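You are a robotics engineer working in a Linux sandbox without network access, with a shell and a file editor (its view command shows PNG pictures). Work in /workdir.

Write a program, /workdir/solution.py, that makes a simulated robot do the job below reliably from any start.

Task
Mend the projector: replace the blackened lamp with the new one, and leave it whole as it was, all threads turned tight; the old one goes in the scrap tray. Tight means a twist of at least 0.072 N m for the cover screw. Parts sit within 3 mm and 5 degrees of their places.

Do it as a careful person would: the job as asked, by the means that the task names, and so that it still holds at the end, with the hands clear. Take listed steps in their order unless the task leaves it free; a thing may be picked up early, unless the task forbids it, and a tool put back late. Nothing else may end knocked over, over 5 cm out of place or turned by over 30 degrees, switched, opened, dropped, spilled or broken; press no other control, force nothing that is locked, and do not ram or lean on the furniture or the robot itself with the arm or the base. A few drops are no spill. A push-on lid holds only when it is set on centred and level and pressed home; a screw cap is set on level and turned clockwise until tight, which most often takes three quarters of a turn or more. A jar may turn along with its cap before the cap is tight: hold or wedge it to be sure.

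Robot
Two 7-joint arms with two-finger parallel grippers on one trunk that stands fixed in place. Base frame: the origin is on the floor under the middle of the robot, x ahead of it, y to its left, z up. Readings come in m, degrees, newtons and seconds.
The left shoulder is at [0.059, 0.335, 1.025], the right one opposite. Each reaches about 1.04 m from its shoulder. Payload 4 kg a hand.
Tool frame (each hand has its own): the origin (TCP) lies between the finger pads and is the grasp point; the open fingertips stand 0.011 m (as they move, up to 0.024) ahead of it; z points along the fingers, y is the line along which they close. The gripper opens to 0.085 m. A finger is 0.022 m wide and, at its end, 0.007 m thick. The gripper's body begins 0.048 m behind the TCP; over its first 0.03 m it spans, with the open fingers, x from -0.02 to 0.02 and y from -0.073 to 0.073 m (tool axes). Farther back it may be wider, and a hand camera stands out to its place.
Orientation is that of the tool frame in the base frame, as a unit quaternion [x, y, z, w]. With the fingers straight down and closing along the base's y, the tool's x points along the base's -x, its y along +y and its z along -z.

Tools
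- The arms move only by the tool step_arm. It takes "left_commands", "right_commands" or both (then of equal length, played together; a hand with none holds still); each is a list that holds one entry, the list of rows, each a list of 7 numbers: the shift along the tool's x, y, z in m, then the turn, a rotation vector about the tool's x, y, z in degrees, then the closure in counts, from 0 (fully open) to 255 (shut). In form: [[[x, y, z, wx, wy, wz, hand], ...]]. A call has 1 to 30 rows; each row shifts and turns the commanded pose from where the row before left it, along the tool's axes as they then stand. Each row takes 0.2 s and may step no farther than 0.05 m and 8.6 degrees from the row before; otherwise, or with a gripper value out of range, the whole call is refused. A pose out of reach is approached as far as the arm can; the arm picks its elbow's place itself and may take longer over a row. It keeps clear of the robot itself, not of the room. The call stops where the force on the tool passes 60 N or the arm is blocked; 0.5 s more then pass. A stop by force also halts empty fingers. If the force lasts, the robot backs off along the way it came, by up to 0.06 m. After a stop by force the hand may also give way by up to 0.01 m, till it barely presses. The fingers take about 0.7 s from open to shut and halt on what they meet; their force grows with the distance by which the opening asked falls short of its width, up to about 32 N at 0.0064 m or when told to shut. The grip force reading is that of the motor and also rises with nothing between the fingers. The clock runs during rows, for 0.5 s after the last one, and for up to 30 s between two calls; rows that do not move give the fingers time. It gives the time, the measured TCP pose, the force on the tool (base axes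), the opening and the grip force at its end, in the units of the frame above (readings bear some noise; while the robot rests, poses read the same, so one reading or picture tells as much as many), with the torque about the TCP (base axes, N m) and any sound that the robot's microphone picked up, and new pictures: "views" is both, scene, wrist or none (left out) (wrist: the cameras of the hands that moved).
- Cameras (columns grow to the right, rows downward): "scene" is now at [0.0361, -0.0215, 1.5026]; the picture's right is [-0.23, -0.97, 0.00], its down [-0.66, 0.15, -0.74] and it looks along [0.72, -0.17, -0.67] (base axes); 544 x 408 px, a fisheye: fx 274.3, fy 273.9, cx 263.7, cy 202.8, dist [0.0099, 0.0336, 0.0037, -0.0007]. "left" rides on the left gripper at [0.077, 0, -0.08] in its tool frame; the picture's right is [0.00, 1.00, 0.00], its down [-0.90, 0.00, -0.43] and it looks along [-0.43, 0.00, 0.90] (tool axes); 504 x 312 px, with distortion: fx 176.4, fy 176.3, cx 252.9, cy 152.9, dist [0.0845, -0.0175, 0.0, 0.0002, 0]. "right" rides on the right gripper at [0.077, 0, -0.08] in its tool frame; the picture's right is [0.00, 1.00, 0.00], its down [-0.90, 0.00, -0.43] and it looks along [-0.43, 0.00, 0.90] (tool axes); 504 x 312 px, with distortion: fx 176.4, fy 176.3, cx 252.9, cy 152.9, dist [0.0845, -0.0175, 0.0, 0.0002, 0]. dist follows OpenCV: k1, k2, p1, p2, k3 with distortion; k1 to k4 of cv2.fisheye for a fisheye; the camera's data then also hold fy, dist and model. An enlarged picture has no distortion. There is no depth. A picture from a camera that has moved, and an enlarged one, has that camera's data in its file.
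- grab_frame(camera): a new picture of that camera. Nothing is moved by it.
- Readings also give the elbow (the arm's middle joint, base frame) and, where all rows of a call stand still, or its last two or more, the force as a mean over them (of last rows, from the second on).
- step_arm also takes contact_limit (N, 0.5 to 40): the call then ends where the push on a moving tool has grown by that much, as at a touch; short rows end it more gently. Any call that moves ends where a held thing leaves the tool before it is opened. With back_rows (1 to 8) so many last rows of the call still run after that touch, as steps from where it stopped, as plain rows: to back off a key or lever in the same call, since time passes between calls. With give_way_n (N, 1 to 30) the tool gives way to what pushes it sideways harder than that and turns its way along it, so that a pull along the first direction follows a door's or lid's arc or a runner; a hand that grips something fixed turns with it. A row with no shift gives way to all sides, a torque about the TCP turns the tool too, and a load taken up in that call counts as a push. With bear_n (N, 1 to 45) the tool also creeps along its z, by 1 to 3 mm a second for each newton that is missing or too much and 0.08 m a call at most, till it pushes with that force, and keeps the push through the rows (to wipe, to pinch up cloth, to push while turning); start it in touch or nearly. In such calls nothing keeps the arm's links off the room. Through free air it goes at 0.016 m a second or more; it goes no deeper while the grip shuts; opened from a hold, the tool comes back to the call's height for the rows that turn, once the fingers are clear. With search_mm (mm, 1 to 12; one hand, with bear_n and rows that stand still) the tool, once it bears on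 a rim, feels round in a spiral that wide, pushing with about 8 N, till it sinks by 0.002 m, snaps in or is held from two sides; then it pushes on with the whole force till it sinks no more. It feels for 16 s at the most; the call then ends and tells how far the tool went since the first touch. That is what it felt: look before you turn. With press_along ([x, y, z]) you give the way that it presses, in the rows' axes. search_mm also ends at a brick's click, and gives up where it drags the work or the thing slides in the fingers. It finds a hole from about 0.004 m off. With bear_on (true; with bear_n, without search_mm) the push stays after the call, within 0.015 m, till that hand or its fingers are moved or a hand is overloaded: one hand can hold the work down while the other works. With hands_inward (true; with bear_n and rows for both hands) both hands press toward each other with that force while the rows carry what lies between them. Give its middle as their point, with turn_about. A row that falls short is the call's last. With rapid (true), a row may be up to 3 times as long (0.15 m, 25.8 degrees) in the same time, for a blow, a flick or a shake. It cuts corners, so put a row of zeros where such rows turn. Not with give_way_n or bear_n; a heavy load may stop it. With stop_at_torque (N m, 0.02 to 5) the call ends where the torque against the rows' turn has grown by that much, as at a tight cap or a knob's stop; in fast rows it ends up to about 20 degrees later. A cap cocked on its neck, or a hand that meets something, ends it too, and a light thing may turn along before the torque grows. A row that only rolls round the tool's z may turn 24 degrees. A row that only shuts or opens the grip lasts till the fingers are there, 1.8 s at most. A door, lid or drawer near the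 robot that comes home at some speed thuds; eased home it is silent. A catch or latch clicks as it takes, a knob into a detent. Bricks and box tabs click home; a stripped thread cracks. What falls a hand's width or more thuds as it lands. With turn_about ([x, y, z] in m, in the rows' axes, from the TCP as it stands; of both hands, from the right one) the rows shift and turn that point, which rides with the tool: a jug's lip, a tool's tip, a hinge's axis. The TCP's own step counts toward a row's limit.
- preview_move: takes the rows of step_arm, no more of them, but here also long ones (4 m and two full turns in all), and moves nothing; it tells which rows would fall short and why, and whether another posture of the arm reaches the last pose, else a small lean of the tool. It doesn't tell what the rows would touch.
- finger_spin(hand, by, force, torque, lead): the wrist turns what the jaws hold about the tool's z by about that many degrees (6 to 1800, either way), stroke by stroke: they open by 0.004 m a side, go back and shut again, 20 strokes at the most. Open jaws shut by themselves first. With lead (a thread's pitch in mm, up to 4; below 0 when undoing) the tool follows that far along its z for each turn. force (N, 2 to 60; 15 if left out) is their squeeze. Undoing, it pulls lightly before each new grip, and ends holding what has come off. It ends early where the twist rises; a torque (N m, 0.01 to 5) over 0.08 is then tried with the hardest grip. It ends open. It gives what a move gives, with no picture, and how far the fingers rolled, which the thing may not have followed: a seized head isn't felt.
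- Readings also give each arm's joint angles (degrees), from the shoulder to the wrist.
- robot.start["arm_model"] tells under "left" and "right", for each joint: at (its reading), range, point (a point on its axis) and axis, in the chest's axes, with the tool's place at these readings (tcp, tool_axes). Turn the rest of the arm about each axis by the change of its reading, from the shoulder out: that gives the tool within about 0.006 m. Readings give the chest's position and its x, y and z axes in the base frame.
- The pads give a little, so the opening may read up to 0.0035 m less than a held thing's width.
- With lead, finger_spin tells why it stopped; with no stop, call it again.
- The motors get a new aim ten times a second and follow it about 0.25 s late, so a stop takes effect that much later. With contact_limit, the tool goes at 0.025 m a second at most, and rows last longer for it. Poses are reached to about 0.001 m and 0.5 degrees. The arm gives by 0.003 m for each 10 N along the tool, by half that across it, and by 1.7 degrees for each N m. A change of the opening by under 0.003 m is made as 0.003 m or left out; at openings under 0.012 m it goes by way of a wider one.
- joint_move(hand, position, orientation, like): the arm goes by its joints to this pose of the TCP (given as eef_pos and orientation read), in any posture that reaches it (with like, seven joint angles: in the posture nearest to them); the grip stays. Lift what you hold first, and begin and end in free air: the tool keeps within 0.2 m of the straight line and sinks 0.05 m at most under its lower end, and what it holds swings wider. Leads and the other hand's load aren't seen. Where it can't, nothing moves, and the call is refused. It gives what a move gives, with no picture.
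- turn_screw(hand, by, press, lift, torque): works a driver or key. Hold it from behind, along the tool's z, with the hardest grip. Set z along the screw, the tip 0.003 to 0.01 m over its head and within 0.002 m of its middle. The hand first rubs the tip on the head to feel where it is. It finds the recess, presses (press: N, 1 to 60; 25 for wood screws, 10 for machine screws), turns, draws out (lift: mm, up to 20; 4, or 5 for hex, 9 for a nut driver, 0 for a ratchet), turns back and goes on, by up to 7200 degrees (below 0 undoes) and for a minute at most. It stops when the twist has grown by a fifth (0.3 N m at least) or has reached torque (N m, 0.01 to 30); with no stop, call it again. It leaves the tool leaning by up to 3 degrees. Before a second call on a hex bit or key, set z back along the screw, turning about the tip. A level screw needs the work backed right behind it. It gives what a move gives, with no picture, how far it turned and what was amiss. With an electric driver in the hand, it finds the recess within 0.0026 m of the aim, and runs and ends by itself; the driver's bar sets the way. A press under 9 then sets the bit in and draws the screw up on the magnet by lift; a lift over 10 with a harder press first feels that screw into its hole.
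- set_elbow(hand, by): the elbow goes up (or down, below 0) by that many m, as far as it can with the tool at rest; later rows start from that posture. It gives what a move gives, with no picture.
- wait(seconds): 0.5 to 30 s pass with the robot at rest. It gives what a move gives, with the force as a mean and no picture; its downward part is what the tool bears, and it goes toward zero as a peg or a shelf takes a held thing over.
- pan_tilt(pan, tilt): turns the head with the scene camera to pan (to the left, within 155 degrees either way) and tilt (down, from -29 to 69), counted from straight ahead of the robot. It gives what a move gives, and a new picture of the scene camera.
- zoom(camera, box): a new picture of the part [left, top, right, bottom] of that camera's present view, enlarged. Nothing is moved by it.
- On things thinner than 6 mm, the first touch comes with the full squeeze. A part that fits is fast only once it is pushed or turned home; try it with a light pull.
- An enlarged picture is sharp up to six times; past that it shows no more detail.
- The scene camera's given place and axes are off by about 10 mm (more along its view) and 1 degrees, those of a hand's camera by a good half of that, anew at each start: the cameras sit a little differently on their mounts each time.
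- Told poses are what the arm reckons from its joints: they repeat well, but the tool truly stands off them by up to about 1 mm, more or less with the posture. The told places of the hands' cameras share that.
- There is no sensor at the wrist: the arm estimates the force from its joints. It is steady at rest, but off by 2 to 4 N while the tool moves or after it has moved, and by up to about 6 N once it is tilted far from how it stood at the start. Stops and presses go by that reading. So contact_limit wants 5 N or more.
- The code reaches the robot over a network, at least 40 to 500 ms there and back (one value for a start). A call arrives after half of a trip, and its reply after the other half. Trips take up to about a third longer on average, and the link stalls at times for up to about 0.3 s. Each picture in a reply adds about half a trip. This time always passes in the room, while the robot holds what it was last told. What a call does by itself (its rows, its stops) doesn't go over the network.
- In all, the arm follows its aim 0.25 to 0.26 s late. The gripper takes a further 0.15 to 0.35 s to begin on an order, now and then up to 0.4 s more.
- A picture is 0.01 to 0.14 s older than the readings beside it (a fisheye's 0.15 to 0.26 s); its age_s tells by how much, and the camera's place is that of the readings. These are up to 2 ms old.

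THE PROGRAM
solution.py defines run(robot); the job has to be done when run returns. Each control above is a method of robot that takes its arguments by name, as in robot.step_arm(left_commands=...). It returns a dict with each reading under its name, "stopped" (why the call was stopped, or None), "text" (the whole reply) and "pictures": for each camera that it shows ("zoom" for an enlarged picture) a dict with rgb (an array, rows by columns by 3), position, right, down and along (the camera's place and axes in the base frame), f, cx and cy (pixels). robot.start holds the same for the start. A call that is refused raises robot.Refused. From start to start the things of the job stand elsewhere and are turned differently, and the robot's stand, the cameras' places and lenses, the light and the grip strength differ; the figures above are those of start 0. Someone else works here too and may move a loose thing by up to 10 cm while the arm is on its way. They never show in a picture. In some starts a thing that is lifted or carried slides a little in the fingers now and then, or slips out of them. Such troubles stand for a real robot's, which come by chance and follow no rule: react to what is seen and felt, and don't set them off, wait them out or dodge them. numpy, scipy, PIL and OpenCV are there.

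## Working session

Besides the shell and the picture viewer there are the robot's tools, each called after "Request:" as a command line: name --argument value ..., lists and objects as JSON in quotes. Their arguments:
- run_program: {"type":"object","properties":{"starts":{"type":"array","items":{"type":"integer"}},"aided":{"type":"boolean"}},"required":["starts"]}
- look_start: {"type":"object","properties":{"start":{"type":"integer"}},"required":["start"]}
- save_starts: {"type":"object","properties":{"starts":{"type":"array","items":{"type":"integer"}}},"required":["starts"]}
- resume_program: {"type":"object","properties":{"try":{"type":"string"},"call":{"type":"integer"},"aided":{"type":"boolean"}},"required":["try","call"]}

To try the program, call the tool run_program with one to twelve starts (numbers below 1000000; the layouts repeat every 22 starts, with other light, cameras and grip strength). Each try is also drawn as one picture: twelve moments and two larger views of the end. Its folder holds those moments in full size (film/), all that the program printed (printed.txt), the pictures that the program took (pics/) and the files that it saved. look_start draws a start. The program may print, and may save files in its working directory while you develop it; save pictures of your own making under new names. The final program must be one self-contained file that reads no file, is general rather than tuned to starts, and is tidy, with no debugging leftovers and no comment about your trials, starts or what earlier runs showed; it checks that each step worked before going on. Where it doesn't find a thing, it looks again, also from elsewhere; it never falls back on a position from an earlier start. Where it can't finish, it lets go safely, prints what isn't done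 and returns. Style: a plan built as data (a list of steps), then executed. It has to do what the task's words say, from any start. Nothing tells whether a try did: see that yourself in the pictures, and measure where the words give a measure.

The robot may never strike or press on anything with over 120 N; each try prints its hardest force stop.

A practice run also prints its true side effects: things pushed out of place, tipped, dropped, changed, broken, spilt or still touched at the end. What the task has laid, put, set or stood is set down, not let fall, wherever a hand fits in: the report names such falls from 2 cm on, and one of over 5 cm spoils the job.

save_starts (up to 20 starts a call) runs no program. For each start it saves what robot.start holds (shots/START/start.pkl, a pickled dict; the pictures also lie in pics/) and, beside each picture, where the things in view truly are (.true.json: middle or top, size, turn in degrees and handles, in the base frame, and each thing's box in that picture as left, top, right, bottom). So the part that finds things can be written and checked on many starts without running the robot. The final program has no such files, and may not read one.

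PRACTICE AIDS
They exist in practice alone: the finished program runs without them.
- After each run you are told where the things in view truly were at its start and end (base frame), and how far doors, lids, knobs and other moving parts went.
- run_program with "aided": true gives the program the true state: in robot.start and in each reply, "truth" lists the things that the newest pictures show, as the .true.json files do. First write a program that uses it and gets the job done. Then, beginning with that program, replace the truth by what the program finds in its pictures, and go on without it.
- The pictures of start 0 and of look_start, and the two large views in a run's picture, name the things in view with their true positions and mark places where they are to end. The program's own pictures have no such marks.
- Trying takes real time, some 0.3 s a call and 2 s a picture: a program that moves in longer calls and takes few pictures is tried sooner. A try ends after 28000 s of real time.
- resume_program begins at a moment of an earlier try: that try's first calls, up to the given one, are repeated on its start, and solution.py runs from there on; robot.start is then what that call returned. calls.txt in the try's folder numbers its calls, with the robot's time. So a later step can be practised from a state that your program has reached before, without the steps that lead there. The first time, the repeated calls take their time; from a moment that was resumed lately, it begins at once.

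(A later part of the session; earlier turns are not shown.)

```bash
cd /workdir; cat src/20_vision*
```

```text
# ---------------------------------------------------------------------------------------------------- vision

Match = namedtuple("Match", "pose score")
FAINT_EDGE = 0.012  # a slope of brightness, per pixel, that grain alone can give
UNSEEN = -9999 - 9999j  # the pixel of a point that another thing hides


def foreign(rgb, reach):
    """For each pixel, from 0 to 1: how much its hue differs from the usual one within so many pixels."""
    hue = np.log(0.05 + cv2.GaussianBlur(rgb, (0, 0), 1))
    hue -= hue.mean(axis=2, keepdims=True)
    usual = cv2.medianBlur(np.uint8(np.clip(128.5 + 200 * hue, 0, 255)), 2 * reach + 1)
    return np.tanh(np.linalg.norm(hue - (np.float32(usual) - 128) / 200, axis=2) / 0.1)


class View:
    """An undistorted picture, with the poses of its camera and of the hand or head that took it."""

    def __init__(self, picture, hand, mount):
        self.hand, self.camera = hand, hand @ mount
        self.eye, self.axes = self.camera[:3, 3], self.camera[:3, :3]
        self.f, self.centre = picture["f"], complex(picture["cx"], picture["cy"])
        self.rgb = picture["rgb"].astype(np.float32) / max(picture["rgb"].mean(), 1)
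        self.in_the_way = []
        self.heeded = np.ones(self.rgb.shape[:2], np.float32)

    def project(self, points):
        """Pixels as complex numbers: column + 1j * row."""
        local = (np.asarray(points) - self.eye) @ self.axes
        return self.f * (local[..., 0] + 1j * local[..., 1]) / np.maximum(local[..., 2], MM) + self.centre

    def ray(self, pixel):
        offset = (pixel - self.centre) / self.f
        return unit(self.axes @ [offset.real, offset.imag, 1])

    def shows(self, pixels, margin=0):
        rows, columns = self.rgb.shape[:2]
        return ((pixels.real >= margin) & (pixels.real <= columns - 1 - margin)
                & (pixels.imag >= margin) & (pixels.imag <= rows - 1 - margin))

    def scale(self, point):
        """Pixels per metre at that point."""
        return self.f / max((point - self.eye) @ self.axes[:, 2], MM)

    def overlook(self, shapes, pose, margin):
        """Take no notice of what lies on the shapes, or within the margin round them."""
        for shape in shapes:
            pixels = self.project(apply(pose, shape.points))
            if abs(pixels).max() < 5000:
                hull = cv2.convexHull(np.int32([pixels.real, pixels.imag]).T.copy())
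                cv2.fillConvexPoly(self.heeded, hull, 0)
                cv2.polylines(self.heeded, [hull], True, 0, 1 + min(int(2 * margin * self.scale(pose[:3, 3])), 99))

    @lru_cache(maxsize=8)
    def slope(self, tint, blur):
        """The way and steepness in which a tint falls off; for tint None, any change, with its angle doubled."""
        image = foreign(self.rgb, 75) if tint is FOREIGN else self.rgb @ np.float32(tint) if tint else self.rgb
        image = cv2.GaussianBlur(image, (0, 0), blur)
        fall = -(cv2.Sobel(image, -1, 1, 0) + 1j * cv2.Sobel(image, -1, 0, 1)) / 8
        if tint is None:
            square = (fall ** 2).mean(axis=2)
            fall = square / np.sqrt(np.abs(square) + 1e-12)
        return (fall * self.heeded).astype(np.complex64)

    @lru_cache(maxsize=20)
    def edges(self, tint, blur):
        """The slope, with all clear edges made equally steep."""
        fall = self.slope(tint, blur)
        return fall / np.hypot(np.abs(fall), np.float32(FAINT_EDGE / blur))


def told_axes(picture):
    return Rotation.from_matrix(np.stack([picture["right"], picture["down"], picture["along"]], axis=1)).as_matrix()


def best(matches):
    return max(matches, key=lambda match: match.score, default=Match(None, -1))


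def ranked(matches):
    return sorted(matches, key=lambda match: -match.score)


def pick_up_pixels(image, pixels):
    return map_coordinates(image, [pixels.imag, pixels.real], order=1)


def outline(view, shapes, pose, spacing):
    """For each tint: points along the outline of its shapes, with their pixels and outward normals."""
    tints, points, normals = [], [], []
    for shape in shapes:
        if shape.tint is HIDES:
            continue
        corners = view.project(apply(pose, shape.points))
        hull = cv2.convexHull(np.float32([corners.real, corners.imag]).T.copy(), returnPoints=False)[:, 0]
        loop = np.array([0, 1]) if len(corners) == 2 else np.append(hull, hull[0])
        run = np.append(0, np.cumsum(np.abs(np.diff(corners[loop]))))
        area = abs(np.sum(corners[loop[:-1]].conj() * corners[loop[1:]]).imag) / 2
        if len(corners) > 2 and not shape.solid and area < 1.7 * run[-1]:
            continue  # a patch too thin to be made out
        count = int(np.clip(run[-1] / spacing, 3, 80))
        at = np.interp((np.arange(count) + 0.5) * run[-1] / count, run, np.arange(len(loop)))
        side = np.minimum(at.astype(int), len(loop) - 2)
        a, b, share = loop[side], loop[side + 1], (at - side)[:, None]
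        tints += [shape.tint] * count
        points.append(apply(pose, shape.points[a] * (1 - share) + shape.points[b] * share))
        normals.append(-1j * np.exp(1j * np.angle(corners[b] - corners[a])))
    if not tints:
        return []
    points, normals = np.vstack(points), np.concatenate(normals)
    facing = in_sight(view.eye, points, [(shapes, pose)])
    pixels = np.where(in_sight(view.eye, points, view.in_the_way), view.project(points), UNSEEN)
    groups = {tint: facing & [tint == other for other in tints] for tint in dict.fromkeys(tints)}
    return [(tint, points[group], pixels[group], normals[group]) for tint, group in groups.items() if group.any()]


def agreement(slope, normals, tint):
    return (slope * np.conj(normals if tint else normals ** 2)).real


def score(view, shapes, pose):
    """How well the picture's edges run along the outline: 0 by chance, 1 at best, and less if little of it shows."""
    votes, shown, total = 0, 0, 0
    for tint, _, pixels, normals in outline(view, shapes, pose, 3):
        seen = view.shows(pixels, 2)
        votes += agreement(pick_up_pixels(view.edges(tint, 1.2), pixels[seen]), normals[seen], tint).sum()
        shown, total = shown + seen.sum(), total + len(pixels)
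    return float(votes / max(shown, 0.4 * total, 25))


def slide(view, shapes, pose, reach, blur, normal=Z):
    """The best match that is found by shifting the pose up to reach, in a plane with that normal."""
    middle = apply(pose, middle_of(shapes))
    span = int(reach * view.scale(middle)) + 2
    rows, columns = view.rgb.shape[:2]
    votes, count = np.zeros((2 * span + 1, 2 * span + 1), np.float32), 0
    for tint, _, pixels, normals in outline(view, shapes, pose, 2.5 * blur):
        edges = view.edges(tint, blur)
        count += len(pixels)
        for pixel, weight in zip(np.round(pixels), np.conj(normals if tint else normals ** 2).astype(np.complex64)):
            top, left = int(pixel.imag) - span, int(pixel.real) - span
            r0, r1 = max(top, 0), min(top + 2 * span + 1, rows)
            c0, c1 = max(left, 0), min(left + 2 * span + 1, columns)
            if r0 < r1 and c0 < c1:
                votes[r0 - top:r1 - top, c0 - left:c1 - left] += (edges[r0:r1, c0:c1] * weight).real
    row, column = np.unravel_index(votes.argmax(), votes.shape)
    ray = view.ray(view.project(middle) + complex(column - span, row - span))
    moved = view.eye + ray * ((middle - view.eye) @ normal) / (ray @ normal)
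    return Match(shifted(pose, moved - middle), float(votes.max()) / max(count, 15))


def fit(views, shapes, pose, slack, reaches=(6, 4, 3, 2, 1.5), pivot=None):
    """Draw the outline onto the nearest edges, looking for them less far in each round."""
    moved = np.zeros(6)
    for reach in reaches:
        about = apply(pose, middle_of(shapes)) if pivot is None else pivot
        steps = np.arange(-reach - 0.5, reach + 0.6, 0.5)
        levers, gaps = [np.zeros((0, 6))], [np.zeros(0)]
        for view in views:
            for tint, points, pixels, normals in outline(view, shapes, pose, 4):
                line = pixels[:, None] + steps * normals[:, None]
                steep = agreement(pick_up_pixels(view.slope(tint, 1.2), line), normals[:, None], tint)
                peak = steep[:, 1:-1].argmax(axis=1) + 1
                before, best, after = (steep[np.arange(len(peak)), peak + k] for k in (-1, 0, 1))
                gap = steps[peak] + 0.25 * (before - after) / np.minimum(before - 2 * best + after, -1e-9)
                good = (best > FAINT_EDGE) & (best >= np.maximum(before, after)) & view.shows(pixels, reach + 2)
                offset = (pixels - view.centre) / view.f
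                push = np.stack([normals.real, normals.imag, -(offset * np.conj(normals)).real], axis=1) @ view.axes.T
                push *= (view.f / np.maximum((points - view.eye) @ view.axes[:, 2], MM))[:, None]
                levers.append(np.hstack([push, np.cross(points - about, push)])[good] @ slack)
                gaps.append(gap[good])
        levers, gaps, step = np.vstack(levers), np.concatenate(gaps), np.zeros(6)
        for _ in range(5):
            weights = 1 / (1 + (3 * (gaps - levers @ step) / reach) ** 2)
            step = np.linalg.solve((levers.T * weights) @ levers + np.eye(6), (levers.T * weights) @ gaps - moved)
        moved += step
        shift, spin = np.split(slack @ step, 2)
        pose = shifted(turned_about(pose, about, np.degrees(spin)), shift)
    return Match(pose, float(np.mean([score(view, shapes, pose) for view in views])))


def locate(view, shapes, guesses, reach, slack):
    """The best match within reach of one of the guesses, the likeliest first; slack gives a pose's freedom."""
    blur = float(np.clip(round(1.5 * MM * view.scale(guesses[0][:3, 3])), 1, 3))
    rough = ranked(slide(view, shapes, guess, reach, blur) for guess in guesses)
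    return best(fit([view], shapes, pose, slack(pose)) for pose in [guesses[0]] + [match.pose for match in rough[:3]])


def spots_round(centre, radius, spacing):
    ticks = spacing * np.arange(-int(radius / spacing), int(radius / spacing) + 1)
    return centre + np.dstack([*np.meshgrid(ticks, ticks), np.zeros((len(ticks),) * 2)])


def sightings(views, part, shapes, centre, radius):
    """Rough matches for a part that rests within radius of a spot, best first.  The last view is the widest."""
    size, found = radius_of(shapes), []
    spacing = max(0.5 * size, 0.07)
    for spot in spots_round(centre, radius + spacing / 2, spacing).reshape(-1, 3):
        poses = part.poses_at(spot)
        middle = apply(poses[0], part.middle)
        margins = [(size + spacing / 2) * view.scale(middle) for view in views[:-1]] + [0]
        view = next((v for v, margin in zip(views, margins) if v.shows(v.project(middle), margin)), None)
        if not view or distance(spot, centre) > radius + spacing / 2:
            continue
        if part.share_in_sight(poses[0], view.eye, view.in_the_way) > 0.3:
            blur = float(np.clip(round(0.06 * size * view.scale(middle)), 1, 3))
            hidden, view.in_the_way = view.in_the_way, []
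            matches = ranked(slide(view, shapes, pose, 0.6 * spacing, blur) for pose in poses)
            found += [(match, view) for match in matches[:2]]
            view.in_the_way = hidden
    found.sort(key=lambda pair: -pair[0].score)
    fitted = [fit([view], shapes, match.pose, part.slack(match.pose), (8, 6, 4, 3, 2)) for match, view in found[:16]]
    distinct = []
    for match in ranked(fitted):
        if all(distance(match.pose[:3, 3], other.pose[:3, 3]) > 0.03 for other in distinct):
            distinct.append(match)
    return distinct


def specks(view, size):
    """The pixels where something so many pixels wide stands out from its surroundings, each with how much it does."""
    image = np.uint8(np.clip(50 * np.log(0.02 + view.rgb) + 160, 0, 255))
    odd = np.tanh(cv2.absdiff(cv2.medianBlur(image, 3), cv2.medianBlur(image, 4 * size + 1)).max(axis=2) / 10)
    merit = cv2.GaussianBlur(odd, (0, 0), size / 4) - 1.5 * cv2.GaussianBlur(odd, (0, 0), size)
    peaks = (merit == cv2.dilate(merit, np.ones((2 * size, 2 * size)))) & (merit * view.heeded > 0.1)
    pixels = np.argwhere(peaks) @ [1j, 1]
    return list(zip(merit[peaks] * view.shows(pixels, size), pixels))


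def bare_room(view, spots, sample):
    """For a grid of spots: how many cells it is to the rim of the plain surface that most of the sample lies on."""
    pixels, image = view.project(spots), np.log(0.02 + cv2.GaussianBlur(view.rgb, (0, 0), 1))
    colours = np.dstack([pick_up_pixels(image[..., channel], pixels) for channel in range(3)])
    edges = pick_up_pixels(np.abs(view.slope(None, 1)), pixels)

    def alike(some, colour, tolerance=0.12):
        return (np.ptp(some - colour, axis=-1) < tolerance) & (abs(some[..., 1] - colour[1]) < 0.35)

    sample = sample & alike(colours, max(colours[sample][::10], key=lambda one: alike(colours[sample], one).sum()))
    usual = np.median(colours[sample], axis=0)
    grain = np.percentile(np.ptp(colours[sample] - usual, axis=-1), 30)
    bare = view.shows(pixels, 3) & alike(colours, usual, 0.015 + 4.3 * grain)
    bare &= edges < 0.02 + 3 * np.median(edges[sample])
    patches = cv2.connectedComponents(cv2.erode(np.uint8(bare), np.ones((3, 3))), connectivity=4)[1]
    return 1 + cv2.distanceTransform(np.uint8((patches > 0) & np.isin(patches, patches[sample])), cv2.DIST_L2, 5)
```

```bash
cd /workdir; cat src/30_arm*
```

```text
# --------------------------------------------------------------------------------------------------- the robot

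UPPER_ARM, FOREARM, WRIST_TO_TCP, LONGEST_REACH = 0.4207, 0.3144, 0.3095, 0.727
EASY_JOINTS = (-22, 19, -17, 84, 6, 78, 149)
CAMERA_MOUNT = frame((0.077, 0, -0.08)) @ turn(-25.5 * Y) @ turn(90 * Z)
FULL_OPENING, OPENING_PER_COUNT = 0.0853, 0.0003345
PAD_DEPTH, FINGER_HALF = 0.012, 0.011  # from the middle of a pad to its tip, and to its side
HOVER = 0.085  # a grip begins and ends this far over its place
HAND = [block((-20, 20), (-73, 73), (-110, -48)), block((-48, 48), (-48, 48), (-310, -78)),
        block((48, 96), (-16, 16), (-110, -72)), block((48, 72), (-50, 50), (-200, -145))]

Posture = namedtuple("Posture", "reach lean swerve bend twist")


def fingertips_ahead(opening):
    """How far the fingertips stand ahead of the TCP: they swing forward as they close."""
    return np.sqrt(0.05715 ** 2 - (opening / 2 - 0.0062) ** 2) - 0.0331


@lru_cache
def fingers(opening):
    inner, tip = opening / 2 / MM, fingertips_ahead(opening) / MM
    return [shape for side in (-1, 1) for shape in (
        block((-11, 11), (side * inner, side * (inner + 8)), (tip - 21, tip)),
        block((-11, 11), (side * inner, side * (inner + 14)), (tip - 39, tip - 21)),
        block((-15, 15), (side * inner, side * (inner + 28)), (-48, tip - 39)))]


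def roll_between(start, goal):
    swung = turn(swing_between(start[:3, 2], goal[:3, 2])) @ start
    return turn_of(inverse(swung) @ goal)[2]


def line(start, goal, step, full_turns=0):
    """Poses along the straight way to the goal; the hand rolls the shortest way, and so many full turns more."""
    swing, roll = swing_between(start[:3, 2], goal[:3, 2]), roll_between(start, goal) + 360 * full_turns
    way = goal[:3, 3] - start[:3, 3]
    count = 1 + int(max(np.linalg.norm(way) / step, np.hypot(np.linalg.norm(swing), roll) / 8))
    return [shifted(turned_about(start, start[:3, 3], share * swing), share * way) @ turn(share * roll * Z)
            for share in np.arange(1, count + 1) / count]


def arc(start, point, angle, step):
    """Poses along a turn about the vertical through a point."""
    count = 1 + int(abs(angle) / step)
    return [turned_about(start, point, angle * share * Z) for share in np.arange(1, count + 1) / count]


class Head:
    """The camera that overlooks the table."""

    def __init__(self, robot):
        self.robot, self.lens, self.mount = robot, robot.start["pictures"]["scene"], np.eye(4)

    def face(self, point):
        way = point - self.lens["position"]
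        reply = self.robot.pan_tilt(pan=float(bearing(way)), tilt=float(min(angle_between(way, Z) - 90, 69)))
        self.lens = reply["pictures"]["scene"]

    def look(self, point, radius):
        """An enlarged picture of what lies within radius of the point."""
        way = (point - self.lens["position"]) @ told_axes(self.lens)
        pixel = [self.lens["cx"], self.lens["cy"]] + self.lens["f"] * np.radians(angle_between(way, Z)) * unit(way[:2])
        half = np.clip(self.lens["f"] * np.arctan(radius / np.linalg.norm(way)), 45, 200)
        pixel = np.clip(pixel, half, np.array(self.lens["rgb"].shape[1::-1]) - half)
        box = [round(edge) for edge in (*(pixel - half), *(pixel + half))]
        picture = self.robot.zoom(camera="scene", box=box)["pictures"]["zoom"]
        return View(picture, frame(picture["position"], told_axes(picture)), self.mount)

    def overview(self, centre):
        self.face(centre)
        across = unit(np.cross(Z, centre - self.lens["position"]))
        return [self.look(centre + shift * across, 0.35) for shift in (0, 0.33, -0.33)] + [self.look(centre, 0.9)]

    def calibrate(self, shapes, pose):
        """Find how the camera really sits, from where it sees a thing whose pose is known."""
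        middle, slack = apply(pose, middle_of(shapes)), freedom((10, 10, 10), (1, 1, 1))
        self.face(middle)
        view = self.look(middle, 0.2)
        match = slide(view, shapes, pose, 0.06, 2, view.axes[:, 2])
        match = fit([view], shapes, match.pose, slack, (12, 8, 6, 4, 3, 2), view.eye)
        if match.score > 0.5:
            self.mount = inverse(view.hand) @ pose @ inverse(match.pose) @ view.camera


class Chain:
    """An arm's joints."""

    def __init__(self, start, name):
        model = start["arm_model"][name]
        self.chest = frame(start["chest position"], np.transpose(start["chest axes"]))
        self.tool = frame(model["tcp"], Rotation.from_matrix(np.transpose(model["tool_axes"])).as_matrix())
        self.at, self.points, self.axes = (np.array(model[key]) for key in ("at", "point", "axis"))

    def pose(self, joints):
        pose = self.chest
        for angle, point, axis in zip(joints - self.at, self.points, unit(self.axes)):
            pose = pose @ frame(point) @ turn(angle * axis) @ frame(-point)
        return pose @ self.tool


class Arm:
    def __init__(self, robot, name, side):
        self.robot, self.name, self.side = robot, name, side
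        self.chain = Chain(robot.start, name)
        self.shoulder = np.array([0.059, 0.335 * side, 1.025])
        self.lens, self.mount = robot.start["pictures"][name], CAMERA_MOUNT
        self.closure = 0
        self.held = self.hold = self.grip = None  # the part in the fingers, its hold, and its pose in the tool frame
        self.stuck = False
        self.read(robot.start)

    def read(self, reply):
        axes = Rotation.from_quat(reply[self.name + "_orientation"]).as_matrix()
        self.pose = frame(reply[self.name + "_eef_pos"], axes)
        self.opening, self.squeeze = reply[self.name + "_gripper_width"], reply[self.name + "_grip_force"]
        self.lift = reply[self.name + "_contact_force"][2]
        self.joints = np.array(reply[self.name + "_joint angles"])
        self.twist = -self.side * self.joints[6]
        if self.held and self.opening < max(self.hold.width - 0.008, 0.003):
            raise Trouble(f"the {self.give_up().name} slipped out of the fingers")

    def give_up(self):
        part, self.held = self.held, None
        part.lost_at = apply(self.pose @ self.grip, part.middle)
        return part

    # What it can reach.

    def bearing_to(self, point):
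        return bearing(point - self.shoulder)

    def posture(self, pose):
        """With the elbow up: the wrist's distance from the shoulder, the upper arm's lean and the wrist's angles."""
        span = pose[:3, 3] - WRIST_TO_TCP * pose[:3, 2] - self.shoulder
        reach = np.linalg.norm(span)
        along = (FOREARM ** 2 - UPPER_ARM ** 2 + reach ** 2) / (2 * reach)
        up = unit(Z - span * span[2] / reach ** 2)
        forearm = along * span / reach - np.sqrt(max(FOREARM ** 2 - along ** 2, 0)) * up
        hinge = np.cross(forearm, pose[:3, 2])
        return Posture(reach, angle_between(span, Z) - angle_between(span, span - forearm),
                       angle_between(hinge, np.cross(Z, span)), angle_between(forearm, pose[:3, 2]),
                       np.degrees(np.arctan2(hinge @ pose[:3, 0], -hinge @ pose[:3, 1])))

    def strain(self, pose):
        """How near the pose is to the arm's limits: 0 is at ease, and infinity is beyond them."""
        reach, lean, swerve, bend, twist = self.posture(pose)
        shares = [(reach - 0.67) / (LONGEST_REACH - 0.67), (0.4 - reach) / 0.1, (22 - lean) / 14, (bend - 100) / 12,
                  (40 - bend) / 25, (swerve - 75) / 35, (abs(twist) - 110) / 50]
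        return np.inf if max(shares) > 1 else float(np.sum(np.maximum(shares, 0) ** 2))

    def is_tangled(self):
        """Whether the arm got stuck, or its shoulder or wrist has bent over to the other side."""
        return self.stuck or min(self.joints[1], self.joints[5]) < 0

    def joint_move(self, pose, like):
        """Go to the pose by the joints, and tell whether the robot found a way."""
        try:
            self.read(self.robot.joint_move(hand=self.name, position=pose[:3, 3].tolist(), like=like.tolist(),
                                            orientation=Rotation.from_matrix(pose[:3, :3]).as_quat().tolist()))
        except self.robot.Refused:
            return False
        return True

    def turn_joints(self, joints):
        """Rise, then turn all joints together to these angles: at one go, or else in short stages."""
        joints, goal = np.array(joints), self.chain.pose(joints)
        if self.pose[2, 3] < goal[2, 3] - 0.02:
            self.play(self.rows(line(self.pose, self.drawn_in(at_least(self.pose, goal[2, 3])), 0.02)))
        if not self.joint_move(goal, joints):
            for stages_left in range(8, 0, -1):
                like = self.joints + (joints - self.joints) / stages_left
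                pose = at_least(self.chain.pose(like), goal[2, 3])
                if not self.joint_move(pose, like):
                    self.play(self.rows(line(self.pose, pose, 0.01)) + self.still())
        self.stuck = abs(self.joints - joints).max() > 25
        if self.stuck:
            raise Trouble(f"the {self.name} arm cannot change its posture")

    def raise_elbow(self):
        """Over many moves the elbow wanders off to the side, and the joints come near their ends."""
        if abs(self.joints[2]) > 40:
            self.read(self.robot.set_elbow(hand=self.name, by=0.3))

    def drawn_in(self, pose):
        """The pose, brought towards the shoulder as far as is needed to reach it."""
        inward = unit((self.shoulder - pose[:3, 3]) * [1, 1, 0])
        for _ in range(100):
            if self.posture(pose).reach < LONGEST_REACH:
                break
            pose = shifted(pose, 3 * MM * inward)
        return pose

    # Moving.

    def rows(self, poses):
        rows, last = [], self.pose
        for pose in poses:
            change = inverse(last) @ pose
            shift, spin = change[:3, 3].round(4), turn_of(change).round(1)
            rows.append([*shift.tolist(), *spin.tolist(), self.closure])
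            last = last @ frame(shift) @ turn(spin)
        return rows

    def still(self):
        return [[0] * 6 + [self.closure]]

    def play(self, rows, **options):
        """Run the rows, and tell whether the arm was stopped on the way."""
        for first in range(0, len(rows), 30):
            reply = self.robot.step_arm(**{self.name + "_commands": [rows[first:first + 30]]}, **options)
            self.read(reply)
            if reply["stopped"]:
                return True
        return False

    def is_at(self, goal, within, degrees):
        return is_near(self.pose, goal, within, degrees)

    def move(self, goal, full_turns=0):
        self.play(self.rows(line(self.pose, goal, 0.035, full_turns)) + self.still())
        if not self.is_at(goal, 0.006, 2):
            self.play(self.rows(line(self.pose, goal, 0.02)) + self.still())
        if not self.is_at(goal, 0.02, 6):
            self.stuck = True
            raise Trouble(f"the {self.name} arm did not get where it should")

    def settle(self, goal):
        """Take out what is left of the error at the end of a move."""
        for _ in range(4):
            if self.is_at(goal, 0.4 * MM, 0.3):
                return
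            self.play(self.rows(line(self.pose, goal, 0.01)) + self.still(), contact_limit=12)

    def roll_to(self, pose, way):
        """Roll the hand that way about its own axis, till it is turned like the pose."""
        angle = way * ((way * roll_between(self.pose, pose) + 10) % 360 - 10)
        count = 1 + int(abs(angle) / 23)
        self.play([[0, 0, 0, 0, 0, round(angle / count, 2), self.closure]] * count)

    def feel_to(self, goal, step=0.005, limit=10):
        """Go slowly towards the goal, and tell whether something was touched."""
        return self.play(self.rows(line(self.pose, goal, step)), contact_limit=limit)

    def touch_down(self, depth, limit=6):
        return self.feel_to(shifted(self.pose, -depth * Z), MM, limit)

    def pressing(self, force):
        """The options for a call that presses down with so much more than the force that is read now."""
        return {"bear_n": float(max(self.lift + force, 1)), "press_along": (-Z @ self.pose[:3, :3]).tolist()}

    def way_across(self, goal, height):
        """Where a passage at that height to the goal begins and ends, and the wrist's full turns on the way."""
        start, end = (self.drawn_in(at_least(pose, height)) for pose in (self.pose, goal))
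        return start, end, round((self.twist - self.posture(end).twist - roll_between(self.pose, goal)) / 360)

    def travel(self, goal, height):
        """Go up to the height, across and down, turning the wrist the way round that its stops allow."""
        start, end, full_turns = self.way_across(goal, height)
        if full_turns or not self.is_at(goal, 0.03, 20):
            if self.pose[2, 3] < height - 0.01:
                self.move(start)
            self.move(end, self.way_across(goal, height)[2])
        if not self.is_at(goal, 0.003, 1):
            self.move(goal)

    def open_to(self, opening):
        closure = int(np.clip((FULL_OPENING - opening) / OPENING_PER_COUNT, 0, 255))
        if closure != self.closure:
            self.closure = closure
            self.play(self.still())

    def release(self, hold):
        """Open the fingers a little, and draw them off upwards before they spread."""
        start = self.pose
        self.open_to(hold.width + 0.016)
        self.feel_to(shifted(start, 0.04 * Z))
        self.move(self.drawn_in(shifted(start, HOVER * Z)))
        self.open_to(FULL_OPENING)

    # Seeing.

    def picture(self, left=0, top=0, width=504):
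        box = [round(left), round(top), round(left + width), min(round(top + width * 312 / 504), 312)]
        picture = self.robot.zoom(camera=self.name, box=box)["pictures"]["zoom"]
        view = View(picture, frame(self.pose[:3, 3], told_axes(picture) @ CAMERA_MOUNT[:3, :3].T), self.mount)
        view.in_the_way = [(fingers(round(self.opening, 3)), view.hand)]
        return view

    def overview(self):
        return [self.picture(left, top, 300) for top, left in product((0, 126), (0, 204))] + [self.picture()]

    def look(self, point, radius):
        """An enlarged picture of what lies within radius of the point."""
        x, y, depth = apply(inverse(self.pose @ self.mount), point)
        depth = max(depth, 0.02)
        offset, (k1, k2) = complex(x, y) / depth, self.lens["dist"][:2]
        square = min(abs(offset), 1.5) ** 2
        offset *= 1 + k1 * square + k2 * square ** 2
        pixel = complex(self.lens["cx"], self.lens["cy"]) + self.lens["f"] * offset
        height = np.clip(2.2 * self.lens["f"] * radius / depth, 52, 312)
        width = height * 504 / 312
        return self.picture(np.clip(pixel.real - width / 2, 0, 504 - width),
                            np.clip(pixel.imag - height / 2, 0, 312 - height), width)

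    def calibrate(self):
        """Find how the camera really sits on the hand, from where it sees the open fingers.  Tells if that worked."""
        self.open_to(FULL_OPENING)
        whole, *close = self.picture(), self.picture(20, 150, 252), self.picture(232, 150, 252)
        for view in [whole, *close]:
            view.in_the_way = []
        hand, along, slack = whole.hand, whole.axes[:, 2], freedom((4, 4, 4), (0.5, 0.5, 0.5))
        match = best(slide(whole, FINGER_RIMS, shifted(hand, depth * along), 0.014, 2, along)
                     for depth in np.linspace(-0.016, 0.016, 9))
        match = fit([whole], FINGER_RIMS, match.pose, slack, (8, 5, 3), whole.eye)
        match = fit(close, FINGER_RIMS + FINGER_SEAMS, match.pose, slack, pivot=whole.eye)
        if match.score > 0.7:
            self.mount = inverse(match.pose) @ whole.camera
        return match.score > 0.7

    def check_grip(self):
        """Measure how the part sits in the fingers: it may have slid down, or swung unless it hangs straight."""
        def search(swings):
            guesses = [shifted(turned_about(pose, pads, swing * hinge), MM * (across * np.cross(hinge, Z) - drop * Z))
                       for swing, across, drop in product(swings, (-3, 0, 3), range(-12, 28, 3))]
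            rough = sorted(guesses, key=lambda guess: -score(view, part.shapes, guess))
            matches = [fit([view], part.shapes, guess, slack, (10, 6, 4, 3, 2, 1.5)) for guess in [pose] + rough[:4]]
            return max(matches, key=lambda m: m.score - 8 * np.linalg.norm(apply(m.pose - pose, part.middle)))

        part = self.held
        view = self.look(apply(self.pose @ self.grip, part.middle), part.radius + 0.01)
        pose, hinge = view.hand @ self.grip, view.hand[:3, 1]
        pads = apply(view.hand, (fingertips_ahead(self.opening) - PAD_DEPTH) * Z)
        may_swing = not part.is_round(part.origin)
        slack = freedom((2, 1, 2), (0.3, 3 * may_swing, 2), view.hand[:3, :3])
        match = search(range(-32, 33, 4) if may_swing else [0])
        if may_swing and match.score < 0.7:
            match = best([match, search([*range(-92, -35, 4), *range(36, 93, 4)])])
        if match.score > 0.5:
            seen = inverse(view.hand) @ match.pose
            self.grip = frame(seen[:3, 3]) @ turn(swing_between(self.grip[:3, 2], seen[:3, 2])) @ frame(
                axes=self.grip[:3, :3])

    def bringing(self, point):
        """The hand, shifted so that the origin of the held part is at the point."""
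        return shifted(self.pose, point - apply(self.pose, self.grip[:3, 3]))

    def height_over(self, place):
        return apply(self.pose @ self.grip - place, self.held.middle)[2]

    def holds_over(self, place, height):
        """Whether the held part is more than that over the place, and has not just slid down in the fingers."""
        if self.height_over(place) > height:
            self.check_grip()
        return self.height_over(place) > height
```

```bash
cd /workdir; sed -n 1,260p src/40_bench*
```

```text
# ---------------------------------------------------------------------------------------------------- the bench

ROOMY = 0.02
WORK_AREA = 0.48  # round the projector; farther out there may be a wall
ROBOT_AREA = 0.4  # round the trunk
SCATTER = [0 * X, 0.15 * Y, -0.15 * Y, -0.15 * X, 0.15 * X, 0.3 * Y, -0.3 * Y]  # from where a screw was dropped
# Where the left hand overlooks the table, mirrored for the right one: heading, tilt, roll, x, y and height.
LOOKOUTS = [(10, 17, 0, 0.53, 0.2, 0.32), (-25, 25, 180, 0.585, 0.09, 0.35), (5, 25, 180, 0.637, 0.385, 0.35)]

Option = namedtuple("Option", "cost arm pose hold", defaults=[None] * 3)


class HeldFast(Trouble):
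    """A part does not come away under a light pull."""


def cheapest(options, trouble):
    option = min(options, key=lambda option: option.cost, default=Option(np.inf))
    if option.cost == np.inf:
        raise Trouble(trouble)
    return option


def clearance(boxes, obstacles):
    """The least gap between two sets of boxes, up to ROOMY."""
    low, high = boxes.min(axis=1)[:, None], boxes.max(axis=1)[:, None]
    apart = np.maximum(low - obstacles.max(axis=1), obstacles.min(axis=1) - high).max(axis=2)
    return min([ROOMY] + [gap_between(boxes[i], obstacles[k]) for i, k in np.argwhere(apart < ROOMY)])


class Bench:
    """Keeps track of where the things are, looks for them and carries them about."""

    def __init__(self, robot):
        self.head, self.arms = Head(robot), [Arm(robot, "left", 1), Arm(robot, "right", -1)]
        self.at_work = None
        self.table = 0.75  # a usual height, till the projector has been seen
        self.bad_spots = []  # where a part was to be set down, but no table was felt
        self.false_screws = []  # where a fallen screw seemed to lie, but the fingers found none
        lamp_stances = [resting(0.004, [0]), resting(0.014, range(0, 360, 20), 90)]
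        self.projector = Part("projector", PROJECTOR, [resting(DECK_HEIGHT, ALL_ROUND)])
        self.leaflet = Part("leaflet", LEAFLET, [resting(0.137, ALL_ROUND, -60)])
        self.tray = Part("scrap tray", TRAY, [resting(0, HALF_ROUND)])
        self.driver = Part("screwdriver", DRIVER, [resting(0.0155, ALL_ROUND, 83.5)], BY_HANDLE, BY_HANDLE_ANYHOW)
        self.new_lamp = Part("new lamp", [*LAMP_ENDS, lathe(BULB, LIGHT)], lamp_stances, BY_BULB, BY_BASE)
        self.old_lamp = Part("blackened lamp", [*LAMP_ENDS, lathe(BULB, DARK)], lamp_stances, BY_BULB, BY_BASE)
        self.shield = Part("heat shield", SHIELD, [resting(0.004, [0]), resting(0.022, range(0, 360, 20), 90)],
                           BY_SLEEVE)
        self.cover = Part("cover", COVER, [resting(0.009, HALF_ROUND)], BY_SIDES)
        self.pegs = Part("pair of pegs", PEGS, [resting(0.02, ALL_ROUND)])
        self.fitted = [self.old_lamp, self.shield, self.cover]
        self.parts = [self.projector, self.leaflet, self.tray, self.driver, self.new_lamp, self.pegs, *self.fitted]
        self.screws = [Screw(Socket(self.projector, MM * np.array([*post, 0]) + COVER_TOP * Z, THREAD_LENGTH),
                             Socket(self.pegs, MM * np.array([*spot, 0]), 0)) for post, spot in zip(POSTS, PEG_SPOTS)]

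    # Going about.

    def rest(self, arm):
        if arm.is_tangled():
            arm.turn_joints(EASY_JOINTS)
        arm.travel(arm.chain.pose(EASY_JOINTS), self.table + 0.25)

    def make_way(self):
        if self.at_work:
            self.rest(self.at_work)
        self.at_work = None

    def go(self, arm, pose):
        """One arm works at a time: the other one first goes out of its way."""
        if self.at_work is not arm or arm.is_tangled():
            self.make_way()
        self.at_work = arm
        arm.travel(pose, self.carrying_height(arm, pose) if arm.held else self.table + 0.25)
        arm.raise_elbow()

    def carrying_height(self, arm, goal):
        """What is carried may slip, so it is lifted no higher than it takes to pass well over the other things."""
        boxes = np.vstack([[shape.box for shape in HAND + fingers(arm.hold.width)], arm.held.boxes(arm.grip)])
        obstacles = self.obstacles() + 0.01 * Z
        for height in self.table + np.arange(0.14, 0.29, 0.02):
            start, end, full_turns = arm.way_across(goal, height)
            if all(clearance(apply(pose, boxes), obstacles) >= ROOMY for pose in line(start, end, 0.03, full_turns)):
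                break
        return height

    def recover(self):
        """After a mishap: open an empty hand and lift it straight up, clear of everything."""
        for arm in self.arms:
            if not arm.held:
                arm.open_to(min(arm.opening + 0.012, FULL_OPENING))
            if arm.pose[2, 3] < self.table + 0.24:
                arm.feel_to(shifted(arm.pose, 0.03 * Z), limit=20)
                arm.move(arm.drawn_in(shifted(arm.pose, (self.table + 0.25 - arm.pose[2, 3]) * Z)))
            if not arm.held:
                arm.open_to(FULL_OPENING)

    def holder(self, part):
        return next((arm for arm in self.arms if arm.held is part), None)

    def usable_arms(self):
        return [arm for arm in self.arms if arm.held] or self.arms

    def known(self, *but):
        return [part for part in self.parts if part.pose is not None and part not in but]

    def obstacles(self, *but):
        """Boxes round the things.  A hand comes from above, so the room under an overhang is no use to it."""
        boxes = np.reshape([box for part in self.known(*but) for box in part.boxes(part.pose)], (-1, 8, 3))
        boxes[np.ptp(boxes[:, ::2, 2], axis=1) < 0.1 * MM, ::2, 2] = self.table - 0.01
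        return boxes

    def middle_of_work(self):
        return np.array([0.68, 0, self.table] if self.projector.pose is None
                        else [*self.projector.centre[:2], self.table])

    def effort(self, arm, pose, opening, obstacles, least_gap=0.003, rise=HOVER):
        """What it costs to bring the hand down to the pose: infinity where that is out of reach or too tight."""
        strain = arm.strain(pose) + arm.strain(shifted(pose, rise * Z))
        if strain == np.inf:
            return np.inf
        boxes = apply(pose, [shape.box for shape in HAND + fingers(opening)])
        astray = (abs(boxes[..., 1]) > 0.5) & (level_distance(boxes, self.middle_of_work()) > WORK_AREA + 0.14)
        if boxes[..., 2].min() < self.table or astray.any() or (arm.side * boxes[..., 1]).min() < -0.26:
            return np.inf
        gap = min(clearance(boxes, obstacles), boxes[:len(HAND), :, 2].min() - self.table - 0.008)
        return strain + 3 * (1 - gap / ROOMY) if gap > least_gap else np.inf

    def grip_effort(self, arm, pose, hold, obstacles):
        return self.effort(arm, shifted(pose, hold.touch * Z), hold.opening, obstacles, hold.least_gap)

    # Finding things.

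    def note(self, part, pose):
        if part is self.cover and pose[:3, 0] @ self.projector.pose[:3, 0] < 0:
            pose = pose @ turn(180 * Z)  # it looks the same from both ends
        part.pose = pose
        if part is self.projector:
            self.table = pose[2, 3] - DECK_HEIGHT
            for inner in self.fitted:
                inner.pose = pose
        for screw in self.screws:
            if screw.socket and screw.socket.thing is part:
                screw.pose = pose @ screw.socket.places[0]

    def note_table(self, height):
        """Take the table's height from a touch, which is surer than a match."""
        for thing in (self.pegs, self.projector):
            thing.give = 0
            self.note(thing, shifted(thing.pose, (height + (thing.stances[0].pose - thing.pose)[2, 3]) * Z))

    def marks(self, part, close):
        """The shapes by which the part is known, from close by or from afar."""
        if part is self.pegs:
            holes = [hole for screw, hole in zip(self.screws, PEG_HOLES) if screw.socket is not screw.peg]
            return PEG_TOPS + holes + (BOARD_CORNER if close else PEGS + BOARD)
        if part is not self.projector:
            return part.shapes
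        return (DECK if close else PROJECTOR) + (COVER if self.cover in self.fitted else [])

    def what_hides(self, part):
        but = [part, self.tray, *([self.cover] if part is self.projector and self.cover in self.fitted else [])]
        return [(other.shapes, other.pose) for other in self.known(*but)]

    def with_what_hides(self, view, part):
        """Tell the view what is in its way.  A screw is only believed where nothing else might look like one."""
        if part in self.screws:
            for other in self.known(self.projector, self.leaflet, self.tray, self.pegs, *self.fitted):
                view.overlook(other.shapes, other.pose, 0.002)
            for screw in self.screws:
                for socket in (screw.hole, screw.peg):
                    view.overlook(SCREW[:1] if socket is screw.socket else MOUTH, socket.mouth, 0.0015)
            for pose in self.false_screws:
                view.overlook(SCREW, pose, 0)
        else:
            view.in_the_way += self.what_hides(part)
            view.in_the_way += [(arm.held.shapes, arm.pose @ arm.grip) for arm in self.arms if arm.held]
        return view

    def viewpoint(self, part, pose, point, away, slants):
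        """The easiest hand pose for a clear look at a point of the part, from that far and at one of the slants."""
        obstacles, hiding, options = self.obstacles(), self.what_hides(part), []
        away = max(away, 0.21) if self.holder(self.driver) else away
        for arm, heading, slant in product(self.usable_arms(), ALL_ROUND, slants):
            eye, hand = point - away * pointing(heading, slant)[:3, 2], pointing(heading, slant + 10, 180)
            hand = shifted(hand, eye - apply(hand, arm.mount[:3, 3]))
            cost = self.effort(arm, hand, FULL_OPENING, obstacles, 0.01, 0) + slants.index(slant)
            if cost < np.inf and not (arm.held and clearance(arm.held.boxes(hand @ arm.grip), obstacles) < 0.01):
                cost += 2 * distance(arm.pose[:3, 3], eye) + abs(arm.posture(hand).twist - arm.twist) / 180
                options.append(Option(cost + 6 * (1 - part.share_in_sight(pose, eye, hiding)), arm, hand))
        return cheapest(options, f"no hand can look at the {part.name}")

    def floor_under(self, point):
        """The point, lowered onto the top of whatever is under it."""
        things = [(part.shapes, part.pose) for part in self.known(self.leaflet, self.tray)] + [(BOARD, self.pegs.pose)]
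        tops = [pose[2, 3] + shape.box[-1, 2] for shapes, pose in things if is_upright(pose) for shape in shapes
                if all(abs(apply(inverse(pose), point) - shape.box.mean(axis=0))[:2] < np.ptp(shape.box, 0)[:2] / 2)]
        return np.array([*point[:2], max([self.table] + tops)])

    def appearances(self, part, pose):
        """Pairs of shapes and poses: the ways in which the part may look, if it is about where that pose has it."""
        middle = apply(pose, part.middle)
        if part in self.screws:
            spot = self.floor_under(middle)
            looks = [(SCREW_SIDE, part.ON_ITS_SIDE), (SCREW_UNDERSIDE, part.ON_ITS_HEAD), (SCREW_TOP, part.ON_ITS_TIP)]
            if any(level_distance(socket.mouth[:3, 3], spot) < 0.006 for socket in (part.hole, part.peg)):
                looks[-1] = SCREW_TOP, part.LEANING_IN_A_HOLE
            return [(shapes, part.places([spot], stance, stance.turns)) for shapes, stance in looks]
        poses = [turned_about(pose, middle, angle * Z) for angle in ([0] if part.is_round(pose) else [0, -7, 7])]
        poses += [] if is_upright(part.stances[-1].pose) else part.poses_at([*middle[:2], self.table])
        return [(self.marks(part, True), poses)]

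    def examine(self, arm, part, guess, roughly=False):
        """Match the part in an enlarged picture of where it is thought to be."""
        middle, radius = apply(guess, part.middle), part.radius
        doubt = min(0.045, 2 * radius) if roughly else min(0.02, radius)
        if part is self.projector:
            middle, radius = apply(guess, 0.04 * Z), 0.06
        view = self.with_what_hides(arm.look(middle, radius + 0.6 * doubt), part)
        return best(locate(view, shapes, poses, doubt, part.slack) for shapes, poses in self.appearances(part, guess))

    def believe(self, part, match):
        """Note the match if it is good enough, and tell whether it is."""
        if match.score > part.least_match:
            self.note(part, match.pose)
            part.clarity = match.score
        return match.score > part.least_match

    def verify(self, part, guesses):
        """Take a hand's camera close to each of the guesses, till one of them proves to be the part."""
        found = []
        for guess in guesses:
            if best(found).score > SURE_MATCH:
                break
            try:
                _, arm, pose, _ = self.viewpoint(part, guess, apply(guess, part.middle), *part.outlook)
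            except Trouble:
                continue
            self.go(arm, pose)
            found.append(self.examine(arm, part, self.examine(arm, part, guess, roughly=True).pose))
        return self.believe(part, best(found))

    def lookouts(self, arm):
        return [shifted(pointing(heading * arm.side, tilt, roll), (x, y * arm.side, self.table + height))
                for heading, tilt, roll, x, y, height in LOOKOUTS]

    def overviews(self):
        """Sets of pictures of the table: first from the head, then from the hands, the nearest lookout first."""
        self.make_way()
        yield self.head.overview(self.middle_of_work())
        stops = [(arm, pose) for arm in self.usable_arms() for pose in self.lookouts(arm)]
        for arm, pose in sorted(stops, key=lambda stop: distance(stop[1][:3, 3], self.middle_of_work())):
            self.go(arm, pose)
            yield arm.overview()

    def sight(self, part, views):
        radius = WORK_AREA + (0.3 if self.projector.pose is None else 0)
        views = [self.with_what_hides(view, part) for view in views]
        found = sightings(views, part, self.marks(part, False), self.middle_of_work(), radius)
```

```bash
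cd /workdir; sed -n 261,500p src/40_bench*
```

```text
        return [match for match in found if level_distance(match.pose[:3, 3], 0) > ROBOT_AREA]

    def floor_along(self, view, pixel):
        """Where the line of sight through the pixel comes down, or None if that is hidden or far off."""
        ray = view.ray(pixel)
        for height in self.table + np.arange(0.15, 0, -0.004) if ray[2] < -0.4 else ():
            point = view.eye + ray * (height - view.eye[2]) / ray[2]
            floor = self.floor_under(point)
            if height < floor[2] + 0.006:
                return floor if in_sight(view.eye, floor[None], view.in_the_way)[0] else None
        return None

    def specks_near(self, screw):
        """From afar a screw is a mere speck.  Gives lists of its likely poses, looking ever farther round."""
        tried = []
        for shift in SCATTER:
            spot, found = self.floor_under(screw.lost_at + shift), []
            try:
                _, arm, pose, _ = self.viewpoint(screw, frame(spot), spot, 0.24, (15, 0, 30))
            except Trouble:
                continue
            self.go(arm, pose)
            for view in arm.overview()[:-1]:
                for merit, pixel in specks(self.with_what_hides(view, screw), round(BY_HEAD.width * view.scale(spot))):
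                    point = self.floor_along(view, pixel)
                    if merit and point is not None:
                        found.append((merit - 0.5 * level_distance(point, spot), point))
            fresh = len(tried)
            for _, point in sorted(found, key=lambda pair: -pair[0]):
                if len(tried) < fresh + 8 and all(level_distance(point, other) > 0.01 for other in tried):
                    tried.append(point)
            yield screw.places(tried[fresh:], screw.ON_ITS_SIDE, [0])

    def search(self, part):
        rounds = self.specks_near(part) if part in self.screws else (
            [match.pose for match in self.sight(part, views)[:3] if match.score > FAIR_MATCH]
            for views in self.overviews())
        if not any(self.verify(part, guesses) for guesses in rounds):
            raise Trouble(f"found no {part.name}")

    def find(self, part):
        """A part that has got lost may have dropped back to where it came from, into its seat, or on the table."""
        if part.pose is None and not self.holder(part):
            likely = []
            if part.lost_at is not None:
                likely = [pose for pose in (part.origin, self.projector.pose)
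                          if level_distance(apply(pose, part.middle), part.lost_at) < 0.03]
                likely += part.places([[*part.lost_at[:2], self.table]], part.stances[0], [yaw_of(part.origin)])
            if not self.verify(part, likely):
                self.search(part)

    def confirm(self, arm, part):
        """Make sure of where the part is: someone may have moved it."""
        if not (self.believe(part, self.examine(arm, part, part.pose)) or self.verify(part, [part.pose])):
            self.search(part)

    def approach(self, thing, plan, lookout):
        """Go and look at the thing from the lookout for the planned option; plan anew if it is elsewhere."""
        for _ in range(4):
            option, expected = plan(), thing.pose
            self.go(option.arm, lookout(option))
            self.confirm(option.arm, thing)
            if is_near(expected, thing.pose, 0.012, 10):
                self.go(option.arm, lookout(option))
                return option._replace(pose=thing.pose @ inverse(expected) @ option.pose)
        raise Trouble(f"the {thing.name} is not where it was seen")

    def free_places(self, part, stance, yaws):
        """Poses of the part near the projector where the table or the board is bare all under it, best first."""
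        def has_room(place):
            cells = (np.vstack(part.boxes(place)) + apply(place, part.middle) - 2 * spots[0, 0]) / (2 * cell)
            return pick_up_pixels(room, cells[:, 0] + 1j * cells[:, 1]).min() > part.radius / 2

        cell, centre, found = 0.005, self.middle_of_work(), []
        spots = spots_round(centre, WORK_AREA + 0.07, cell)
        self.make_way()
        self.head.face(centre)
        view = self.head.look(centre, WORK_AREA + 0.1)
        away = {thing: level_distance(spots, thing.centre) - thing.radius for thing in self.known(self.leaflet)}
        room = cell * np.max([bare_room(view, spots, (away[thing] > 0) & (away[thing] < 0.05))
                              for thing in (self.projector, self.tray, self.driver) if thing in away], axis=0)
        apart = np.min([gaps for thing, gaps in away.items() if thing is not part]
                       + [level_distance(spots, bad) - 0.03 for bad in self.bad_spots], axis=0)
        out = level_distance(spots, centre)
        merit = np.minimum(room, 0.08) + 0.5 * np.minimum(apart, 0.14) - 0.1 * out
        for arm in self.usable_arms():
            left = (out < WORK_AREA) & (np.minimum(room, apart) > 0.04)
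            left &= abs(level_distance(spots, arm.shoulder) - 0.56) < 0.14
            for _ in range(8):
                if left.any():
                    found.append((merit[left].max(), spots[left][merit[left].argmax()]))
                    left &= level_distance(spots, found[-1][1]) > 0.04
        found.sort(key=lambda pair: -pair[0])
        return list(filter(has_room, part.places([spot for _, spot in found], stance, yaws)))

    # Carrying things.  A place is a pose of the part, relative to an anchor, or in the base frame without one.

    def choose_place(self, arm, part, hold, grip, anchor, places):
        base = np.eye(4) if anchor is None else anchor.pose
        obstacles = self.obstacles(part, self.tray, *(self.fitted if anchor is self.projector else []))
        options = [Option(self.grip_effort(arm, base @ place @ inverse(grip), hold, obstacles) + rank / len(places),
                          arm, base @ place) for rank, place in enumerate(places)]
        return min(options, key=lambda option: option.cost, default=Option(np.inf))

    def choose_grasp(self, part, pose, anchor, places, arms=None):
        """The easiest way to take the part from the pose to one of the places.  Other holds are a last resort."""
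        obstacles = self.obstacles(part)
        options = [Option(10 * rank + cost + self.grip_effort(arm, hand, hold, obstacles), arm, hand, hold)
                   for rank, hold in enumerate(part.holds[:1] if is_upright(pose) else part.holds)
                   for cost, hand in part.grasps(pose, hold) for arm in arms or self.arms]
        chosen, tried = Option(np.inf), 0
        for cost, arm, hand, hold in sorted(options, key=lambda option: option.cost):
            if cost >= chosen.cost or tried > 20:
                break
            cost += self.choose_place(arm, part, hold, part.grip_in(hand, pose), anchor, places).cost
            tried += cost < np.inf
            if cost < chosen.cost:
                chosen = Option(cost, arm, hand, hold)
        return chosen

    def can_carry(self, part, anchor, places):
        arm = self.holder(part)
        if arm:
            return self.choose_place(arm, part, arm.hold, arm.grip, anchor, places).cost < np.inf
        return self.choose_grasp(part, part.pose, anchor, places).cost < np.inf

    def seize(self, part, anchor, places, arms=None):
        """Close the fingers on the part, with a grip that suits one of the places.  Returns the arm and the hold."""
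        def plan():
            return cheapest([self.choose_grasp(part, part.pose, anchor, places or [part.pose], arms)],
                            f"no hand can take the {part.name} to its place")

        self.find(part)
        _, arm, grasp, hold = self.approach(self.projector if part in self.fitted else part, plan,
                                            lambda option: shifted(option.pose, HOVER * Z))
        arm.open_to(hold.opening)
        arm.move(shifted(grasp, 0.05 * Z))
        if arm.feel_to(shifted(grasp, 0.004 * Z)) and not arm.is_at(grasp, 0.008, 2):
            raise Trouble(f"something is in the way of the fingers at the {part.name}")
        for higher in (0, 0.002, 0.004):  # the fingers may close on the holder that the part lies in
            arm.open_to(hold.opening)
            arm.settle(shifted(grasp, higher * Z))
            arm.open_to(0)
            if arm.opening < hold.width + 0.004:
                break
        if not -0.005 < arm.opening - hold.width < 0.004:
            raise Trouble(f"the fingers did not get the {part.name}")
        return arm, hold

    def take(self, part, anchor, places, arms=None):
        """Pick the part up, unless it is in a hand already, and return the arm."""
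        if self.holder(part):
            return self.holder(part)
        arm, hold = self.seize(part, anchor, places, arms)
        grasp, fitted = arm.pose, self.fitted
        arm.held, arm.hold, arm.grip = part, hold, part.grip_in(grasp, part.pose)
        part.home, part.origin, part.pose = part.pose if part.home is None else part.home, part.pose, None
        self.fitted = [inner for inner in fitted if inner is not part]
        if arm.feel_to(shifted(grasp, 0.025 * Z), 0.003, 14 if part is self.cover else 30):
            arm.held, part.pose, self.fitted = None, part.origin, fitted
            arm.feel_to(grasp)
            raise HeldFast(f"the {part.name} is still held fast")
        arm.move(shifted(grasp, HOVER * Z))
        return arm

    def put(self, arm, anchor, places):
        """Set the held part down on the best of the places, let go and look whether it is there."""
        part = arm.held

        def plan():
            return cheapest([self.choose_place(arm, part, arm.hold, arm.grip, anchor, places)],
                            f"no place for the {part.name}")

        def hand_at(place, lift):
            return shifted(place @ inverse(arm.grip), lift * Z)

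        def beside(option):
            hand = hand_at(option.pose, HOVER + part.radius - 0.02)
            return arm.drawn_in(shifted(hand, -1.2 * part.radius * unit(hand[:3, 0] * [1, 1, 0])))

        arm.check_grip()
        if anchor is None:
            place = plan().pose
            self.go(arm, hand_at(place, HOVER))
        else:
            place = self.approach(anchor, plan, beside).pose
        arm.move(hand_at(place, HOVER))
        arm.check_grip()
        arm.move(hand_at(place, HOVER))
        touched = arm.feel_to(hand_at(place, 0.022))
        if not touched:
            arm.settle(hand_at(place, 0.018))
        pressing = arm.pressing(10)
        touched = touched or arm.touch_down(0.033)
        if anchor is self.projector:
            self.push_home(arm, place, pressing)
        elif not touched or arm.holds_over(place, 0.012):
            self.bad_spots.append(place[:3, 3])
            raise Trouble(f"the {part.name} does not rest on the table")
        self.let_go(arm)
        if anchor is self.projector:
            self.check_seat(arm, part)
        else:
            self.confirm(arm, part)

    def let_go(self, arm):
        part = arm.give_up()
        part.pose = arm.pose @ arm.grip
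        if is_upright(part.pose):
            part.pose = turned_about(part.pose, part.pose[:3, 3], swing_between(part.pose[:3, 2], Z))
        arm.release(arm.hold)

    def push_home(self, arm, seat, pressing):
        """Press the held part down; if it then stands on the rim, feel it into its seat."""
        arm.play(arm.still() * 4, **pressing)
        if arm.holds_over(seat, 0.003) and arm.height_over(seat) < 0.018:
            arm.play(arm.still() * 3, search_mm=4, **pressing)
        if arm.holds_over(seat, 0.003):
            raise Trouble(f"the {arm.held.name} does not go into its seat")

    def check_seat(self, arm, part):
        """Look whether the part stands in its seat, and not higher up."""
        others = self.fitted
        self.fitted = others + [part]
        self.confirm(arm, self.projector)
        view = self.with_what_hides(arm.look(part.centre, part.radius + 0.012), part)
        match = best(fit([view], part.shapes, shifted(part.pose, lift * Z), freedom((0.5, 0.5, 1), (0, 0, 0)))
                     for lift in (0, 0.006, 0.013))
        if match.score < FAIR_MATCH or match.pose[2, 3] - part.pose[2, 3] > 0.004:
            self.fitted, part.pose = others, None if match.score < FAIR_MATCH else match.pose
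            raise Trouble(f"the {part.name} is not in its seat")

    def carry(self, part, anchor, places):
        self.put(self.take(part, anchor, places), anchor, places)
```

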